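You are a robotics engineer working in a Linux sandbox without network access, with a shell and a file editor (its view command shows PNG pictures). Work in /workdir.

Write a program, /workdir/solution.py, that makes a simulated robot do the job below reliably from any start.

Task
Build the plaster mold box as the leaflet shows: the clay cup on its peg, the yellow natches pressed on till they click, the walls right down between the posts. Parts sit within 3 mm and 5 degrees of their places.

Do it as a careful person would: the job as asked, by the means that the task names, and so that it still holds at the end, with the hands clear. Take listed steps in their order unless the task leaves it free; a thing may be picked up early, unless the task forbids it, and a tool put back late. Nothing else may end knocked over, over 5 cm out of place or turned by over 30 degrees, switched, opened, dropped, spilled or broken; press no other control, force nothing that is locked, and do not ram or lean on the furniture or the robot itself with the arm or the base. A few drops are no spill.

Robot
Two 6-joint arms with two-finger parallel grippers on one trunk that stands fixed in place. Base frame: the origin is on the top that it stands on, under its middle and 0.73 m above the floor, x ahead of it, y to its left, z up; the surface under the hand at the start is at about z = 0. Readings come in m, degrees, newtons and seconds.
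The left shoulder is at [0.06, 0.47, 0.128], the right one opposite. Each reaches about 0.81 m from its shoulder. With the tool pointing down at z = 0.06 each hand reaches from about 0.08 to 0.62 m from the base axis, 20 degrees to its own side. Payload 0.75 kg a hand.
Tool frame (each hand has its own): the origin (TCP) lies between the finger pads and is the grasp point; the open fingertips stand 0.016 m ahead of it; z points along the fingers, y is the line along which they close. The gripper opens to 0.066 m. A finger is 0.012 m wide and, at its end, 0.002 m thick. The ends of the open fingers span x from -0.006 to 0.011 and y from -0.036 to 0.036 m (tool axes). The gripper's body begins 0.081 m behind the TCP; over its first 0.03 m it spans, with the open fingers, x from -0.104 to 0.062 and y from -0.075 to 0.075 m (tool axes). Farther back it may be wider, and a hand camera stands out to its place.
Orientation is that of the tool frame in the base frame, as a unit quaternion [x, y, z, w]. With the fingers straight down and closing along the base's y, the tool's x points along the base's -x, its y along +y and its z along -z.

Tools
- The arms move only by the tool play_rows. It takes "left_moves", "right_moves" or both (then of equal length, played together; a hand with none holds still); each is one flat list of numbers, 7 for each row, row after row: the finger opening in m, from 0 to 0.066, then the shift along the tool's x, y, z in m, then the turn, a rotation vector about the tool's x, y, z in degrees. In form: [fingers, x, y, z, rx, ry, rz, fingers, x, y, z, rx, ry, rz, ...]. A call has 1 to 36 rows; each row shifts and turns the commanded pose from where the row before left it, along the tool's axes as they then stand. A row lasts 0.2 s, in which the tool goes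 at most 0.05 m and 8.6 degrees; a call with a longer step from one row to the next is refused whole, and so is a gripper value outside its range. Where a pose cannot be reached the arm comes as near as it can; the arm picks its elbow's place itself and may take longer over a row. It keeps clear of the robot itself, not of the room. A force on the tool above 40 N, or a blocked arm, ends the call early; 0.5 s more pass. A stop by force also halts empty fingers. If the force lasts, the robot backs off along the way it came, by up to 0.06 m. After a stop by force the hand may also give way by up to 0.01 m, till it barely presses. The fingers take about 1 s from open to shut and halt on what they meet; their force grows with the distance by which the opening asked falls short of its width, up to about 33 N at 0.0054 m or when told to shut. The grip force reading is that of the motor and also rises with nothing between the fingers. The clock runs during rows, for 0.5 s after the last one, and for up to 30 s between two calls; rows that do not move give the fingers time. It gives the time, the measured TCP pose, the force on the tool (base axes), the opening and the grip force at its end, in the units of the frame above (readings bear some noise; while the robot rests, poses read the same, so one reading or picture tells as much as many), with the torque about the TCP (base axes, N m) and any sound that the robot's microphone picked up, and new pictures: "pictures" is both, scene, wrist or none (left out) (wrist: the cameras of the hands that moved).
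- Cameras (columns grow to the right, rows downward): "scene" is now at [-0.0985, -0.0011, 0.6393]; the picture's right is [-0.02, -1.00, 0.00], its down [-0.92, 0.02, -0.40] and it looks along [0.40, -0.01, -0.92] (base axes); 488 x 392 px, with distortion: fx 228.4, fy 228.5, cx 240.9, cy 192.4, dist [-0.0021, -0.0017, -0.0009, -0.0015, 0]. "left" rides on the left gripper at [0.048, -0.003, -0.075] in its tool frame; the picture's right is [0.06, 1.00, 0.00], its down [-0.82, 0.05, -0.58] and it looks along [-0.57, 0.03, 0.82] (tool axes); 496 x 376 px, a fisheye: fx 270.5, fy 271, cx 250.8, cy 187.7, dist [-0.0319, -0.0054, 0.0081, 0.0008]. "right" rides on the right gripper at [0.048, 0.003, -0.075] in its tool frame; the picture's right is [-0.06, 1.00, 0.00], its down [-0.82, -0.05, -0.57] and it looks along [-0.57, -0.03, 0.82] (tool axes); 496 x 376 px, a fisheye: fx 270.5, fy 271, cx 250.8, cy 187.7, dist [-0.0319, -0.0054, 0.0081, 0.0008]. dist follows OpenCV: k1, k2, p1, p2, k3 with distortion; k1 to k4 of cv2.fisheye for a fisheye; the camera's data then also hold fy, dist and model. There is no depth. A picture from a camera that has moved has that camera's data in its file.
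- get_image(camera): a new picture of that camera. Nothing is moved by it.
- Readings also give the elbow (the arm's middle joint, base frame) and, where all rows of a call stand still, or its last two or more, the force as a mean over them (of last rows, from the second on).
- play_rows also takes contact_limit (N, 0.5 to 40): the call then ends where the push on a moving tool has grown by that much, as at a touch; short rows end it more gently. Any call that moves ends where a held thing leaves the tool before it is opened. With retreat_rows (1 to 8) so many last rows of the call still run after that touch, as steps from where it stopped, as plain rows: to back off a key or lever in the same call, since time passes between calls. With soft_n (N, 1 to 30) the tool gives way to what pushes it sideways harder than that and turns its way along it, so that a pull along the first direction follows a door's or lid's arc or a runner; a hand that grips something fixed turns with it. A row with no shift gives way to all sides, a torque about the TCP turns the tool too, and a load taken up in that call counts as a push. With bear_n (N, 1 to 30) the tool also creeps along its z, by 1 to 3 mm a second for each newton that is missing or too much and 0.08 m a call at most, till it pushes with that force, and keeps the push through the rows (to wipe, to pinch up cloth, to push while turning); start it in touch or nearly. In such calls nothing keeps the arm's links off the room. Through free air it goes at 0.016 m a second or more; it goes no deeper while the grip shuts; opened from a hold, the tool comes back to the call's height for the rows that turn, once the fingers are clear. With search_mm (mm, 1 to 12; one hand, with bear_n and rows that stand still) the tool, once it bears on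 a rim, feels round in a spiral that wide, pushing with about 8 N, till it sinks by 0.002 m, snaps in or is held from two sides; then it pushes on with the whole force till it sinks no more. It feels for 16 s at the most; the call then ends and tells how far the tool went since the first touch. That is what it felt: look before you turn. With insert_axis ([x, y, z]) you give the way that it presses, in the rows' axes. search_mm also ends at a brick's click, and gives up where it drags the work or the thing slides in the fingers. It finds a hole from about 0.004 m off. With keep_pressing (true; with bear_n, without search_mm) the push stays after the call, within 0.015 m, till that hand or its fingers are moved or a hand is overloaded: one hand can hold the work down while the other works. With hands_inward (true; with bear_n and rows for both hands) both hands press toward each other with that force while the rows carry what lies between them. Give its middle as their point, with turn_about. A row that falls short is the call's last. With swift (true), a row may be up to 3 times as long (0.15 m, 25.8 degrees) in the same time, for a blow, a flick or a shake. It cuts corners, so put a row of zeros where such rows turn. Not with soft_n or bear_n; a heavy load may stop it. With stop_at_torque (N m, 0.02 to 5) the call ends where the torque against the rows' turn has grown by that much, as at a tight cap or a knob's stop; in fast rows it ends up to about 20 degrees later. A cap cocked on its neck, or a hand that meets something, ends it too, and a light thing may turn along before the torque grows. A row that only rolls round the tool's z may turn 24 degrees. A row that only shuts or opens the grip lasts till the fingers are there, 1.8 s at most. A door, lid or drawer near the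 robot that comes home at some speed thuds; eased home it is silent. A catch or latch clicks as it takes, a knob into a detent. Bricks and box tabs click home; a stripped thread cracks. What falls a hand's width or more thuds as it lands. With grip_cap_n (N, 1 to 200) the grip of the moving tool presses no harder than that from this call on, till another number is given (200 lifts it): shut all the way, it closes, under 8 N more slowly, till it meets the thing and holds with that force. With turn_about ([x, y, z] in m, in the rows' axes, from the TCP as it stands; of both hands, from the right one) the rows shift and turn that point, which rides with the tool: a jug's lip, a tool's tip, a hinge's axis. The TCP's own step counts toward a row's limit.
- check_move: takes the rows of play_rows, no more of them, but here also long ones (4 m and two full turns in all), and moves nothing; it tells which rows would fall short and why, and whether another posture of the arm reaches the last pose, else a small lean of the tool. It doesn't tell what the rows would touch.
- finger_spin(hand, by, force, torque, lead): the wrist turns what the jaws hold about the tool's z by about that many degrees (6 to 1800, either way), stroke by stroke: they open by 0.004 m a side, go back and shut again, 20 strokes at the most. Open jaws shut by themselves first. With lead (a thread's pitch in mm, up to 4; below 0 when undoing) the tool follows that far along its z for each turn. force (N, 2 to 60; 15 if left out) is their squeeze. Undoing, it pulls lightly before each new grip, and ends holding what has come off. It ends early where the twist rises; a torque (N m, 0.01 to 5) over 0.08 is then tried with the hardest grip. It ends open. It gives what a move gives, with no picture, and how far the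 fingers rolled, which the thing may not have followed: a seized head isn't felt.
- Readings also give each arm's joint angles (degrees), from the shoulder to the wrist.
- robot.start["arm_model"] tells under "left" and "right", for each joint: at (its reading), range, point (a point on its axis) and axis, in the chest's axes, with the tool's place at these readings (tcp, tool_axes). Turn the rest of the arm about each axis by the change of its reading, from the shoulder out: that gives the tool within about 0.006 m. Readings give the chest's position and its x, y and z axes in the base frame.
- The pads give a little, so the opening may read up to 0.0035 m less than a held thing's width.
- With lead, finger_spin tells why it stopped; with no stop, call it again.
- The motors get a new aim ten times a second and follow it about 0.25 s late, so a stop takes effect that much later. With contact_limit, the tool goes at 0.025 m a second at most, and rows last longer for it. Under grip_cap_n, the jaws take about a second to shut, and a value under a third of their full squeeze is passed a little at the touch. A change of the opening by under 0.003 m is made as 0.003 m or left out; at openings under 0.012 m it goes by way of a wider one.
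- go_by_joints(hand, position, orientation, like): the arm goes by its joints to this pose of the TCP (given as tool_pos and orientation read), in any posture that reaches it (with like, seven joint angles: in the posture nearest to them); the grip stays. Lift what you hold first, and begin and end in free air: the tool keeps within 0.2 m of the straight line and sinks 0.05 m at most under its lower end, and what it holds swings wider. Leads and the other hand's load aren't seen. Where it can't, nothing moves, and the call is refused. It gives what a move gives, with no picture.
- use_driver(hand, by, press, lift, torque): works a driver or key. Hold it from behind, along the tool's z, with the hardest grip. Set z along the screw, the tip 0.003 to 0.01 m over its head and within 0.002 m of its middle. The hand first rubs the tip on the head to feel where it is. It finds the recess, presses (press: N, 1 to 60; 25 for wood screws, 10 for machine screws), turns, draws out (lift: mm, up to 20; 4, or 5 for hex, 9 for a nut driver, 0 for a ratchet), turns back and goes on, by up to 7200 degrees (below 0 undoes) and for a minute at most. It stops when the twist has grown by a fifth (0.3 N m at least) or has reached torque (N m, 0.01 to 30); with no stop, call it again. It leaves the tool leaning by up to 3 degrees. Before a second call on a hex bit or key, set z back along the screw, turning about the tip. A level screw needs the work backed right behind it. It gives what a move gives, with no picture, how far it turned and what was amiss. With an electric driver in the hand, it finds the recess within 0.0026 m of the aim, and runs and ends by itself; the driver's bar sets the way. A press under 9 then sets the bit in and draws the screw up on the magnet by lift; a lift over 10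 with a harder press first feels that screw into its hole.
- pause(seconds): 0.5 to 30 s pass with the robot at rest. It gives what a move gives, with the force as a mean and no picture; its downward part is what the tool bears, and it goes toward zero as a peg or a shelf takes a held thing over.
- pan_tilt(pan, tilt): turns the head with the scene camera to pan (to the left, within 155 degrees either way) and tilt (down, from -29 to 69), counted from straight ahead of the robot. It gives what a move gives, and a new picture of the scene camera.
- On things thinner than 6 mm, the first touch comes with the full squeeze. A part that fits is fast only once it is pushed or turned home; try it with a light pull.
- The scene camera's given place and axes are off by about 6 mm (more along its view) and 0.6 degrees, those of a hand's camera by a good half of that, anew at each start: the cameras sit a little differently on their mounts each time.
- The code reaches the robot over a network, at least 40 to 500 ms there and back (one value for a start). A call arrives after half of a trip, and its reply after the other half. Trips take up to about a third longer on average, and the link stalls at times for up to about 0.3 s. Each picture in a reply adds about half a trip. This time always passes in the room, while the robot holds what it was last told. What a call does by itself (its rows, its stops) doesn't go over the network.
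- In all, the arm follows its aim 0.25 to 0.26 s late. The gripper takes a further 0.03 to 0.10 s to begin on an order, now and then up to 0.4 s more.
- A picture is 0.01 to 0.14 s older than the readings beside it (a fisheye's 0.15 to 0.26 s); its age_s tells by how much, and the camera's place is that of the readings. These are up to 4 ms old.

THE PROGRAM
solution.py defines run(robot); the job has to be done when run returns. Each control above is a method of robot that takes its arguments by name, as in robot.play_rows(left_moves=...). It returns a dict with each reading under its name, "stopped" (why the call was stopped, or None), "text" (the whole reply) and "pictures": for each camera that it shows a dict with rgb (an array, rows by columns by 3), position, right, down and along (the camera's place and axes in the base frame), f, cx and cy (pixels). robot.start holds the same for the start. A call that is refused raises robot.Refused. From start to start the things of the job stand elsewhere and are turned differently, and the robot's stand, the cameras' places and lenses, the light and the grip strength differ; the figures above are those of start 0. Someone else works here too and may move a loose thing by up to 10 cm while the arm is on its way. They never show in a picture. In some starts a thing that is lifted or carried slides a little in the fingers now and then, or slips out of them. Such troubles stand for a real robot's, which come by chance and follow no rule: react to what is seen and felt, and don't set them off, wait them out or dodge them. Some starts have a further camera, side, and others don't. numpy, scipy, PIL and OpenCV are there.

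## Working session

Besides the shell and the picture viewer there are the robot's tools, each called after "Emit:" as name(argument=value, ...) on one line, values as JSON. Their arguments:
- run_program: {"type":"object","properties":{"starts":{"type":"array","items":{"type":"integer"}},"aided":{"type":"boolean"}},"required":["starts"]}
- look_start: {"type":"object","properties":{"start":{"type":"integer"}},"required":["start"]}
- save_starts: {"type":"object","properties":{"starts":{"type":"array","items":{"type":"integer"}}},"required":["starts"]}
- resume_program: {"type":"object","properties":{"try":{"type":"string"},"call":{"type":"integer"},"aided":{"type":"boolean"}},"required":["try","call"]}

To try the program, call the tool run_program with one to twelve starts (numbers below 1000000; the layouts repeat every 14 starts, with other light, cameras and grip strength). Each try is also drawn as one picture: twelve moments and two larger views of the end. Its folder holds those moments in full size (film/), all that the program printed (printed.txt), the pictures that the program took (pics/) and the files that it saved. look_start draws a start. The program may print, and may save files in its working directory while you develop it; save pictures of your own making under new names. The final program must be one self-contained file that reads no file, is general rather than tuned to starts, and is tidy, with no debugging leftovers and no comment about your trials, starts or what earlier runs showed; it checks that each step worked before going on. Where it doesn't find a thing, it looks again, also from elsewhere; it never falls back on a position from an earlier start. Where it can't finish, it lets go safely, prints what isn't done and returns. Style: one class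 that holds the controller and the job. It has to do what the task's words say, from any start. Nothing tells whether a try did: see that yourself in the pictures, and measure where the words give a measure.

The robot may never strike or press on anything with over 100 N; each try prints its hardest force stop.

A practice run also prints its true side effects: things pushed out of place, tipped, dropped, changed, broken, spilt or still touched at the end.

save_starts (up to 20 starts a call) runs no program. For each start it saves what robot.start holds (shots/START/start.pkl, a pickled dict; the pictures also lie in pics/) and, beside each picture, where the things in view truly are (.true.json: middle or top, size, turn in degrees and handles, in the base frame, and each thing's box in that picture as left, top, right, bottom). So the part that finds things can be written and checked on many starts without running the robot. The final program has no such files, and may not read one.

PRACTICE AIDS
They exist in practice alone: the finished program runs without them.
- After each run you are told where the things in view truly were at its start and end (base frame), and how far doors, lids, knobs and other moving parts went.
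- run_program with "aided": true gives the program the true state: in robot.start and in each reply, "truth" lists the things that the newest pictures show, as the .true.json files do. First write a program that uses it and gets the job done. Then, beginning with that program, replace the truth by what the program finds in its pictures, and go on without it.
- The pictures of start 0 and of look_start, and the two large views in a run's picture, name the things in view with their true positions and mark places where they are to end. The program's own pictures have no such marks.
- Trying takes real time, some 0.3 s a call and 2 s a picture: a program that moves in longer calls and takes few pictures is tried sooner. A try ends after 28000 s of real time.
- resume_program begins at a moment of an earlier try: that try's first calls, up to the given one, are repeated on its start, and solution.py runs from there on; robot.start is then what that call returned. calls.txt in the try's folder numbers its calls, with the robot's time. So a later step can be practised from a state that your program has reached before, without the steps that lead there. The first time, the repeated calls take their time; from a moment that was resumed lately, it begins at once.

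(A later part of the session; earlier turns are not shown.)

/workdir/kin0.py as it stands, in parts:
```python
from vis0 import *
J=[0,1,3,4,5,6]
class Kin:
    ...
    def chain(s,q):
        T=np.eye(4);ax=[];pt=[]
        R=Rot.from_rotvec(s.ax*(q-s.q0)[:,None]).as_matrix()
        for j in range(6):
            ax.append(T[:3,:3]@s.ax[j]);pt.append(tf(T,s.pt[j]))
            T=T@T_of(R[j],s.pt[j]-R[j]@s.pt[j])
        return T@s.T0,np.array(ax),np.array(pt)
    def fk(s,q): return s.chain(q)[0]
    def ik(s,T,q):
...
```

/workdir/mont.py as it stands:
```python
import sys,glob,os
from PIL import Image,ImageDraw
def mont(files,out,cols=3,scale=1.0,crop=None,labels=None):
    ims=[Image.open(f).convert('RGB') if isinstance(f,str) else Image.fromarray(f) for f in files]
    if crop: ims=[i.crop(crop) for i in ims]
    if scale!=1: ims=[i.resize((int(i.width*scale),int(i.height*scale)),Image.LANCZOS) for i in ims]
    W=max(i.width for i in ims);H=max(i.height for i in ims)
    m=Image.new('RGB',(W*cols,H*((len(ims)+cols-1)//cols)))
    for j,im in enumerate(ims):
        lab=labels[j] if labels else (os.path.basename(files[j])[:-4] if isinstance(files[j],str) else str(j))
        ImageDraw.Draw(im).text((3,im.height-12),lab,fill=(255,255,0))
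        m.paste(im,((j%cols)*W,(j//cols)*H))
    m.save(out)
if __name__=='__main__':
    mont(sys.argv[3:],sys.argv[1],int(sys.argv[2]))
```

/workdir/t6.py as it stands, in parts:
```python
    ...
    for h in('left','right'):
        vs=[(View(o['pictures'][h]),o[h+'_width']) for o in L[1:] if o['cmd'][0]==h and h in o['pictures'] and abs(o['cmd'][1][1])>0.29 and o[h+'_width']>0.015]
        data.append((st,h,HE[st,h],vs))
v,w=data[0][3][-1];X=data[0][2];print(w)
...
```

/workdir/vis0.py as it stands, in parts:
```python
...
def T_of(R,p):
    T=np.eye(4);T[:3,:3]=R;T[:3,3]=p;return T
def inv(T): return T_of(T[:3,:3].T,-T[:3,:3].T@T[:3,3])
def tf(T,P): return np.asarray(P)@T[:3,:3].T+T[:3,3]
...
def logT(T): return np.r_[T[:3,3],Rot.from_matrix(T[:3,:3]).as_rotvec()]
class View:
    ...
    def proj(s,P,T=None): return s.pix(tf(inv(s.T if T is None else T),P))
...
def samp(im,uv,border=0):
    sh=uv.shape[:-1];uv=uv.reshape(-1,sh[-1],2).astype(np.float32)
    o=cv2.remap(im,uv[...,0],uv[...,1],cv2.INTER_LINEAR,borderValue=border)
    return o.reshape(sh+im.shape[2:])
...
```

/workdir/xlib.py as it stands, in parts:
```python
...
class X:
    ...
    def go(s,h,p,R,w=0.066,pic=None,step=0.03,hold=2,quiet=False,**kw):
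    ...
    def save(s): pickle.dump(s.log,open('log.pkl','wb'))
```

View /workdir/v/a.png

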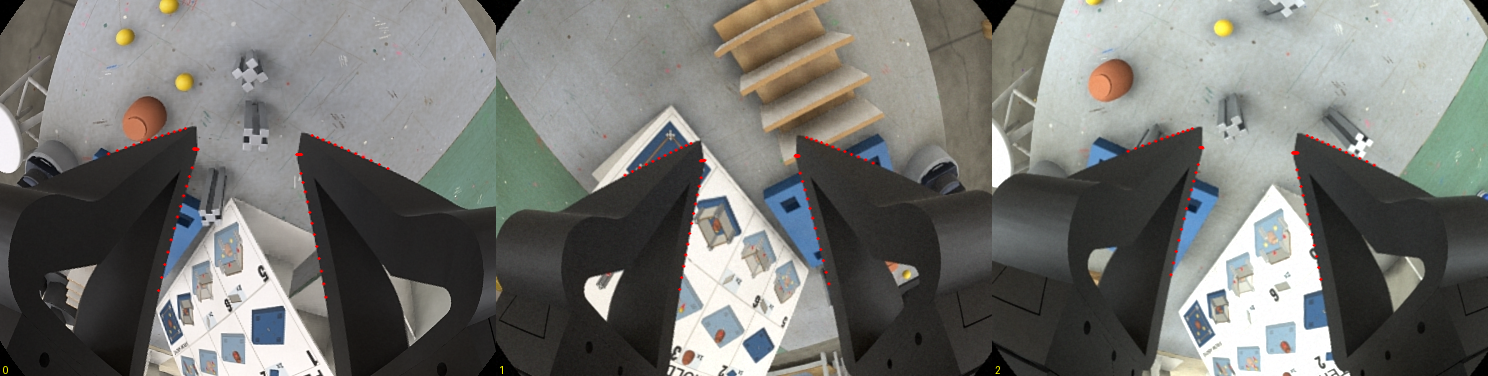

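```bash
cd /workdir
python3 - <<'EOF'
s=open('vis0.py').read();k=open('kin0.py').read().replace('from vis0 import *','')
open('solution.py','w').write(s+k+'''
def down(yaw, pitch=0.0):
    return (Rot.from_euler('z',yaw,degrees=True)*Rot.from_euler('y',-pitch,degrees=True)*Rot.from_quat([0,1,0,0])).as_matrix()
class A:
    def __init__(s,robot,h):
        s.r=robot;s.h=h;s.K=Kin(robot.start,h);s.take(robot.start);s.log=[]
    def take(s,o):
        h=s.h;s.o=o;qj=np.radians(o[h+'_joint angles'])[J];T=T_of(Rot.from_quat(o[h+'_orientation']).as_matrix(),o[h+'_tool_pos'])
        F,ax,pt=s.K.chain(qj);Jm=np.c_[np.cross(ax,F[:3,3]-pt),ax].T
        e=np.r_[T[:3,3]-F[:3,3],Rot.from_matrix(T[:3,:3]@F[:3,:3].T).as_rotvec()];w=np.r_[[1/1e-4]*3,[1/6e-4]*3]
        s.q=qj+np.linalg.lstsq(np.r_[Jm*w[:,None],np.eye(6)/1e-3],np.r_[e*w,np.zeros(6)],rcond=None)[0]
    def anchor(s,T):
        s.take(s.r.go_by_joints(hand=s.h,position=T[:3,3].tolist(),orientation=Rot.from_matrix(T[:3,:3]).as_quat().tolist(),like=s.o[s.h+'_joint angles']));s.C=T;s.qc=s.K.ik(T,s.q)
        s.log.append(('anchor',s.qc,s.q,s.o['text']))
    def play(s,qs,tag):
        rows=[]
        for q in qs:
            T=s.K.fk(q);d=logT(inv(s.C)@T);rows+=[0.066,*d[:3],*np.degrees(d[3:])];s.C=T
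        s.take(s.r.play_rows(**{s.h+'_moves':[float(x) for x in rows]}));s.qc=qs[-1];s.log.append((tag,s.qc,s.q,s.o['time_s']))
def run(robot):
    rng=np.random.default_rng(1);out={}
    for h,sg in(('left',1),('right',-1)):
        a=A(robot,h)
        for p,yaw in(((0.25,0.33,0.2),-40),((0.17,0.15,0.17),-70),((0.17,-0.02,0.13),-90)):
            a.anchor(T_of(down(yaw*sg),np.array(p)*[1,sg,1]));q0=a.qc
            for k in range(2):
                for d in (np.array([1,1,-1,1,1,1]),-np.array([1,1,-1,1,1,1])):
                    st=np.radians(2.0)*d
                    a.play([q0-st]*3+[q0-st*(1-i/5) for i in range(1,6)]+[q0]*2,'edge')
            for k in range(3):
                amp=np.radians([.5,1.3,1.2,.5,.6,.5])*[1,1,-1,1,1,1]
                a.play([q0+amp*(-1)**(i+k)*(1-0.7*i/16) for i in range(16) for _ in range(2)]+[q0],'dither')
        a.anchor(T_of(down(-70*sg),[0.17,0.15*sg,0.22]));a.anchor(T_of(down(-30*sg),[0.25,0.38*sg,0.27]))
        out[h]=a.log
    pickle.dump(out,open('log.pkl','wb'))
''')
EOF
```

```text
(no output)
```

Emit:
run_program(starts=[3,9])

```text
start 3: the program ran to its end; ended at 215 s after 52 calls; force stops 0; side effects: none; picture: runs/005_start3/film.png
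truly, at the start (base frame, m): clay cup model middle [0.006, 0.148, 0.027], turned -65.0 degrees; corner post middle [0.254, 0.15, 0.049], turned -59.0 degrees; corner post middle [0.201, 0.142, 0.049], turned -55.0 degrees; corner post middle [0.247, 0.33, 0.049], turned -91.0 degrees; corner post middle [0.33, 0.337, 0.049], turned -84.0 degrees; cottle wall middle [0.089, -0.189, 0.05], turned 10.0 degrees; cottle wall middle [0.097, -0.235, 0.05], turned 10.0 degrees; cottle wall middle [0.105, -0.28, 0.05], turned 10.0 degrees; cottle wall middle [0.113, -0.325, 0.05], turned 10.0 degrees; yellow natch middle [0.027, 0.213, 0.01], turned 81.0 degrees; yellow natch middle [0.044, 0.298, 0.01], turned 59.0 degrees; yellow natch middle [0.195, 0.426, 0.01], turned 103.0 degrees; totem leaflet middle [0.275, -0.751, 0.133], turned 0.0 degrees; glaze jar middle [0.645, -0.72, 0.053], turned 14.0 degrees; wall rack middle [0.101, -0.257, 0.012], turned -80.0 degrees
truly, at the end (base frame, m): clay cup model middle [0.006, 0.148, 0.027], turned -65.0 degrees; corner post middle [0.254, 0.15, 0.049], turned -59.0 degrees; corner post middle [0.201, 0.142, 0.049], turned -55.0 degrees; corner post middle [0.247, 0.33, 0.049], turned -91.0 degrees; corner post middle [0.33, 0.337, 0.049], turned -84.0 degrees; cottle wall middle [0.089, -0.189, 0.05], turned 10.0 degrees; cottle wall middle [0.097, -0.235, 0.05], turned 10.0 degrees; cottle wall middle [0.105, -0.28, 0.05], turned 10.0 degrees; cottle wall middle [0.113, -0.325, 0.05], turned 10.0 degrees; yellow natch middle [0.027, 0.213, 0.01], turned 81.0 degrees; yellow natch middle [0.044, 0.298, 0.01], turned 59.0 degrees; yellow natch middle [0.195, 0.426, 0.01], turned 103.0 degrees; wall rack middle [0.101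, -0.257, 0.012], turned -80.0 degrees; totem leaflet middle [0.275, -0.751, 0.133], turned 0.0 degrees; mold box leaflet middle [0.417, 0.012, 0.133], turned -94.0 degrees; mold board middle [0.174, -0.017, 0.02], turned -90.0 degrees

start 9: the program ran to its end; ended at 213 s after 52 calls; force stops 0; side effects: none; picture: runs/005_start9/film.png
truly, at the start (base frame, m): clay cup model middle [0.142, 0.244, 0.027], turned -82.0 degrees; corner post middle [0.155, 0.125, 0.049], turned -89.0 degrees; corner post middle [0.368, 0.153, 0.049], turned -108.0 degrees; corner post middle [0.244, 0.332, 0.049], turned -89.0 degrees; corner post middle [0.347, 0.253, 0.049], turned -66.0 degrees; cottle wall middle [0.239, -0.221, 0.05], turned -3.0 degrees; cottle wall middle [0.236, -0.267, 0.05], turned -3.0 degrees; cottle wall middle [0.234, -0.313, 0.05], turned -3.0 degrees; cottle wall middle [0.231, -0.359, 0.05], turned -3.0 degrees; yellow natch middle [0.015, 0.292, 0.01], turned 114.0 degrees; yellow natch middle [0.181, 0.362, 0.01], turned 83.0 degrees; yellow natch middle [0.124, 0.35, 0.01], turned 113.0 degrees; wall rack middle [0.235, -0.29, 0.012], turned -93.0 degrees; totem leaflet middle [0.275, -0.751, 0.133], turned 0.0 degrees; mold box leaflet middle [0.432, -0.146, 0.133], turned -89.0 degrees; glaze jar middle [0.645, -0.72, 0.053], turned 14.0 degrees
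truly, at the end (base frame, m): clay cup model middle [0.142, 0.244, 0.027], turned -82.0 degrees; corner post middle [0.155, 0.125, 0.049], turned -89.0 degrees; corner post middle [0.368, 0.153, 0.049], turned -108.0 degrees; corner post middle [0.244, 0.332, 0.049], turned -89.0 degrees; corner post middle [0.347, 0.253, 0.049], turned -66.0 degrees; cottle wall middle [0.239, -0.221, 0.05], turned -3.0 degrees; cottle wall middle [0.236, -0.267, 0.05], turned -3.0 degrees; cottle wall middle [0.234, -0.313, 0.05], turned -3.0 degrees; cottle wall middle [0.231, -0.359, 0.05], turned -3.0 degrees; yellow natch middle [0.015, 0.292, 0.01], turned 114.0 degrees; yellow natch middle [0.181, 0.362, 0.01], turned 83.0 degrees; yellow natch middle [0.124, 0.35, 0.01], turned 113.0 degrees; wall rack middle [0.235, -0.29, 0.012], turned -93.0 degrees; mold box leaflet middle [0.432, -0.146, 0.133], turned -89.0 degrees; totem leaflet middle [0.275, -0.751, 0.133], turned 0.0 degrees; mold board middle [0.174, -0.017, 0.02], turned -90.0 degrees
```

```bash
cd /workdir; python3 - <<'EOF'
import pickle,numpy as np
np.set_printoptions(precision=2,suppress=True,linewidth=200,sign=' ',floatmode='fixed')
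for st in(3,9):
    out=pickle.load(open(f'runs/005_start{st}/log.pkl','rb'))
    for h,L in out.items():
        for k in range(3):
            S=np.degrees([l[1]-l[2] for l in L[8*k:8*k+8]]);d=np.array([1,1,-1,1,1,1])
            print(st,h[0],k,'anchor',S[0],'centre',S[1:5].mean(0),'band',(S[1]+S[3]-S[2]-S[4])/4*d,'rep',abs(S[1:3]-S[3:5]).max(0))
            if k==2: print('      dither',S[5],S[6],S[7])
print(L[0][3][-400:])
EOF
```

```text
3 l 0 anchor [ 0.24 -0.99  0.06  0.11 -0.27  0.10] centre [-0.02 -0.44 -0.38 -0.04 -0.13  0.02] band [-0.00  0.45  0.43  0.17  0.25 -0.02] rep [ 0.46  0.21  0.05  0.37  0.11  0.33]
3 l 1 anchor [ 0.20  0.03 -0.98 -0.10 -0.15  0.21] centre [ 0.14 -0.74 -0.36 -0.12 -0.17  0.15] band [-0.00  0.56  0.30  0.27  0.16  0.01] rep [ 0.04  0.18  0.15  0.13  0.08  0.25]
3 l 2 anchor [-0.02 -0.33 -0.83  0.03  0.04 -0.05] centre [-0.08 -1.17 -0.49  0.03 -0.05 -0.00] band [ 0.06  0.97  0.50  0.22  0.25  0.11] rep [ 0.10  0.23  0.36  0.26  0.37  0.15]
      dither [-0.03 -1.34 -0.22 -0.02 -0.23 -0.02] [-0.15 -1.05 -0.53  0.00  0.04  0.01] [ 0.04 -1.37 -0.34  0.00 -0.21 -0.12]
3 r 0 anchor [ 0.46 -0.71 -0.18 -0.06 -0.05  0.01] centre [-0.08 -0.36 -0.50  0.13 -0.00  0.03] band [ 0.07  0.39  0.40  0.27  0.17 -0.01] rep [ 0.24  0.03  0.20  0.17  0.22  0.10]
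3 r 1 anchor [ 0.25 -0.02 -1.03 -0.09 -0.03  0.17] centre [ 0.08 -0.54 -0.67 -0.07  0.24  0.04] band [ 0.26  0.52  0.37  0.09  0.24  0.22] rep [ 0.24  0.27  0.30  0.12  0.10  0.17]
3 r 2 anchor [ 0.11 -0.20 -1.21  0.11  0.57 -0.22] centre [-0.05 -1.13 -0.56  0.08  0.05 -0.01] band [ 0.06  0.74  0.22  0.26  0.12 -0.08] rep [ 0.13  0.11  0.20  0.23  0.21  0.31]
      dither [-0.02 -1.06 -0.80 -0.00  0.04 -0.16] [ 0.05 -0.89 -0.38 -0.14  0.06 -0.07] [ 0.00 -1.12  0.01 -0.10 -0.29  0.01]
9 l 0 anchor [ 0.15 -0.95  0.22 -0.02 -0.46 -0.13] centre [-0.12 -0.34 -0.56 -0.02 -0.06 -0.09] band [ 0.19  0.50  0.55  0.18  0.19  0.21] rep [ 0.34  0.32  0.23  0.47  0.11  0.10]
9 l 1 anchor [-0.02  0.06 -1.16 -0.05 -0.11  0.05] centre [ 0.10 -0.71 -0.49 -0.09 -0.04  0.11] band [ 0.18  0.65  0.55  0.20  0.21  0.14] rep [ 0.20  0.05  0.17  0.34  0.26  0.30]
9 l 2 anchor [ 0.01 -0.15 -1.29  0.10  0.55 -0.49] centre [ 0.06 -1.18 -0.48 -0.04  0.07  0.12] band [ 0.08  0.91  0.47  0.24  0.29  0.18] rep [ 0.19  0.38  0.36  0.22  0.09  0.34]
      dither [ 0.04 -1.09 -0.94 -0.09  0.18  0.21] [-0.11 -0.91 -0.29  0.01 -0.02 -0.26] [-0.04 -1.16 -0.60 -0.10  0.06  0.27]
9 r 0 anchor [ 0.11 -1.01  0.13 -0.01 -0.34 -0.24] centre [-0.07 -0.43 -0.43  0.03 -0.03 -0.06] band [-0.01  0.41  0.31  0.25  0.15 -0.07] rep [ 0.25  0.18  0.13  0.28  0.07  0.19]
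9 r 1 anchor [ 0.12 -0.25 -0.75  0.02 -0.32  0.03] centre [-0.06 -0.66 -0.59 -0.07  0.04 -0.05] band [ 0.15  0.59  0.33  0.07  0.02  0.20] rep [ 0.05  0.21  0.40  0.17  0.21  0.33]
9 r 2 anchor [ 0.02 -0.15 -1.09  0.01  0.39 -0.30] centre [-0.06 -1.04 -0.69  0.09  0.12 -0.08] band [ 0.06  0.84  0.31  0.17  0.12  0.12] rep [ 0.17  0.41  0.97  0.10  0.53  0.04]
      dither [ 0.17 -1.20 -0.68 -0.06  0.27  0.15] [-0.03 -1.14 -0.38 -0.04 -0.06  0.13] [ 0.15 -0.96 -0.36 -0.10 -0.09  0.17]
ht_tool_pos: [0.2507, -0.33, 0.1965]
right_orientation: [-0.339, 0.941, -0.003, -0.01]
right_contact_force: [5.9, 3.9, 2.8]
right_moment: [0.0, -0.01, 0.02]
right_width: 0.0661
right_gripper_force: 0.0
right_joint angles: [36.3, -22.0, 0.0, 118.2, 0.0, 85.1, -3.5]
right_elbow: [0.014, -0.5043, 0.428]
chest position: [0.0, 0.0, 0.1281]
chest axes: [[1.0, 0.0, 0.0], [0.0, 1.0, 0.0], [0.0, 0.0, 1.0]]
```

```bash
cd /workdir
cat xlib.py > solution.py; cat >> solution.py <<'EOF'
def run(robot):
    x=X(robot)
    x.go('right',[0.2,-0.3,0.27],down(60),quiet=True)
    x.go('right',[0.18,-0.08,0.27],down(90,55),quiet=True)
    x.go('left',[0.2,0.3,0.25],down(-45),quiet=True)
    for yaw,w in((0,0.066),(0,0.032),(-90,0.032),(-180,0.032)):
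        x.go('left',[0.18,0.18,0.17],down(yaw),w=w,quiet=True,hold=5)
        x.go('right',[0.18,-0.08,0.27],down(90,55),quiet=True,pic='wrist')
    x.save()
EOF
```

```text
(no output)
```

Emit:
run_program(starts=[9])

```text
start 9: the program ran to its end; ended at 27 s after 11 calls; force stops 0; side effects: none; picture: runs/006_start9/film.png
truly, at the start (base frame, m): clay cup model middle [0.142, 0.244, 0.027], turned -82.0 degrees; corner post middle [0.155, 0.125, 0.049], turned -89.0 degrees; corner post middle [0.368, 0.153, 0.049], turned -108.0 degrees; corner post middle [0.244, 0.332, 0.049], turned -89.0 degrees; corner post middle [0.347, 0.253, 0.049], turned -66.0 degrees; cottle wall middle [0.239, -0.221, 0.05], turned -3.0 degrees; cottle wall middle [0.236, -0.267, 0.05], turned -3.0 degrees; cottle wall middle [0.234, -0.313, 0.05], turned -3.0 degrees; cottle wall middle [0.231, -0.359, 0.05], turned -3.0 degrees; yellow natch middle [0.015, 0.292, 0.01], turned 114.0 degrees; yellow natch middle [0.181, 0.362, 0.01], turned 83.0 degrees; yellow natch middle [0.124, 0.35, 0.01], turned 113.0 degrees; wall rack middle [0.235, -0.29, 0.012], turned -93.0 degrees; totem leaflet middle [0.275, -0.751, 0.133], turned 0.0 degrees; mold box leaflet middle [0.432, -0.146, 0.133], turned -89.0 degrees; glaze jar middle [0.645, -0.72, 0.053], turned 14.0 degrees
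truly, at the end (base frame, m): clay cup model middle [0.142, 0.244, 0.027], turned -82.0 degrees; corner post middle [0.155, 0.125, 0.049], turned -89.0 degrees; corner post middle [0.368, 0.153, 0.049], turned -108.0 degrees; corner post middle [0.244, 0.332, 0.049], turned -89.0 degrees; corner post middle [0.347, 0.253, 0.049], turned -66.0 degrees; cottle wall middle [0.239, -0.221, 0.05], turned -3.0 degrees; cottle wall middle [0.236, -0.267, 0.05], turned -3.0 degrees; cottle wall middle [0.234, -0.313, 0.05], turned -3.0 degrees; cottle wall middle [0.231, -0.359, 0.05], turned -3.0 degrees; yellow natch middle [0.015, 0.292, 0.01], turned 114.0 degrees; yellow natch middle [0.181, 0.362, 0.01], turned 83.0 degrees; yellow natch middle [0.124, 0.35, 0.01], turned 113.0 degrees; mold board middle [0.174, -0.017, 0.02], turned -90.0 degrees; mold box leaflet middle [0.432, -0.146, 0.133], turned -89.0 degrees; wall rack middle [0.235, -0.29, 0.012], turned -93.0 degrees
```

```bash
cd /workdir; cat > t7.py <<'EOF'
from kin0 import *
from mont import mont
L=pickle.load(open('runs/006_start9/log.pkl','rb'))
KL=Kin(L[0],'left');KR=Kin(L[0],'right');HE=pickle.load(open('he.pkl','rb'))
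ims=[]
for o in L[1:]:
    if 'right' not in o['pictures']: continue
    v=View(o['pictures']['right'])
    TL=KL.fk(np.radians(np.array(o['left_joint angles'])[J]+[1.34,0.32,0.37,-2.55,-1.36,1.29]))
    TC=KR.fk(np.radians(np.array(o['right_joint angles'])[J]+[0.89,0.57,0.36,-1.06,-1.74,-1.2]))@HE[9,'right']
    d=inv(TL)[:3,:3]@[0,1,0];side=abs(d[0])>0.5
    a,z=np.meshgrid(np.arange(-130,130,0.6)*1e-3,np.arange(-230,30,0.6)*1e-3)
    P=np.stack([0*a,a,z] if side else [a,0*a,z],-1)
    im=samp((255*(v.rgb/255.)**0.6).astype(np.uint8),v.proj(tf(TL,P),TC)).copy()
    for k in range(-120,121,20):
        u=int((k+130)/0.6);cv2.line(im,(u,0),(u,500),(255,0,0) if k==0 else (0,160,255));cv2.putText(im,str(k),(u-10,10),0,0.3,(255,0,0))
    for k in range(-220,21,20):
        u=int((k+230)/0.6);cv2.line(im,(0,u),(500,u),(255,0,0) if k==0 else (0,160,255));cv2.putText(im,str(k),(0,u),0,0.3,(255,0,0))
    ims.append(im)
mont(ims,'v/a.png',4,1.1)
EOF
python3 t7.py
```

```text
(no output)
```

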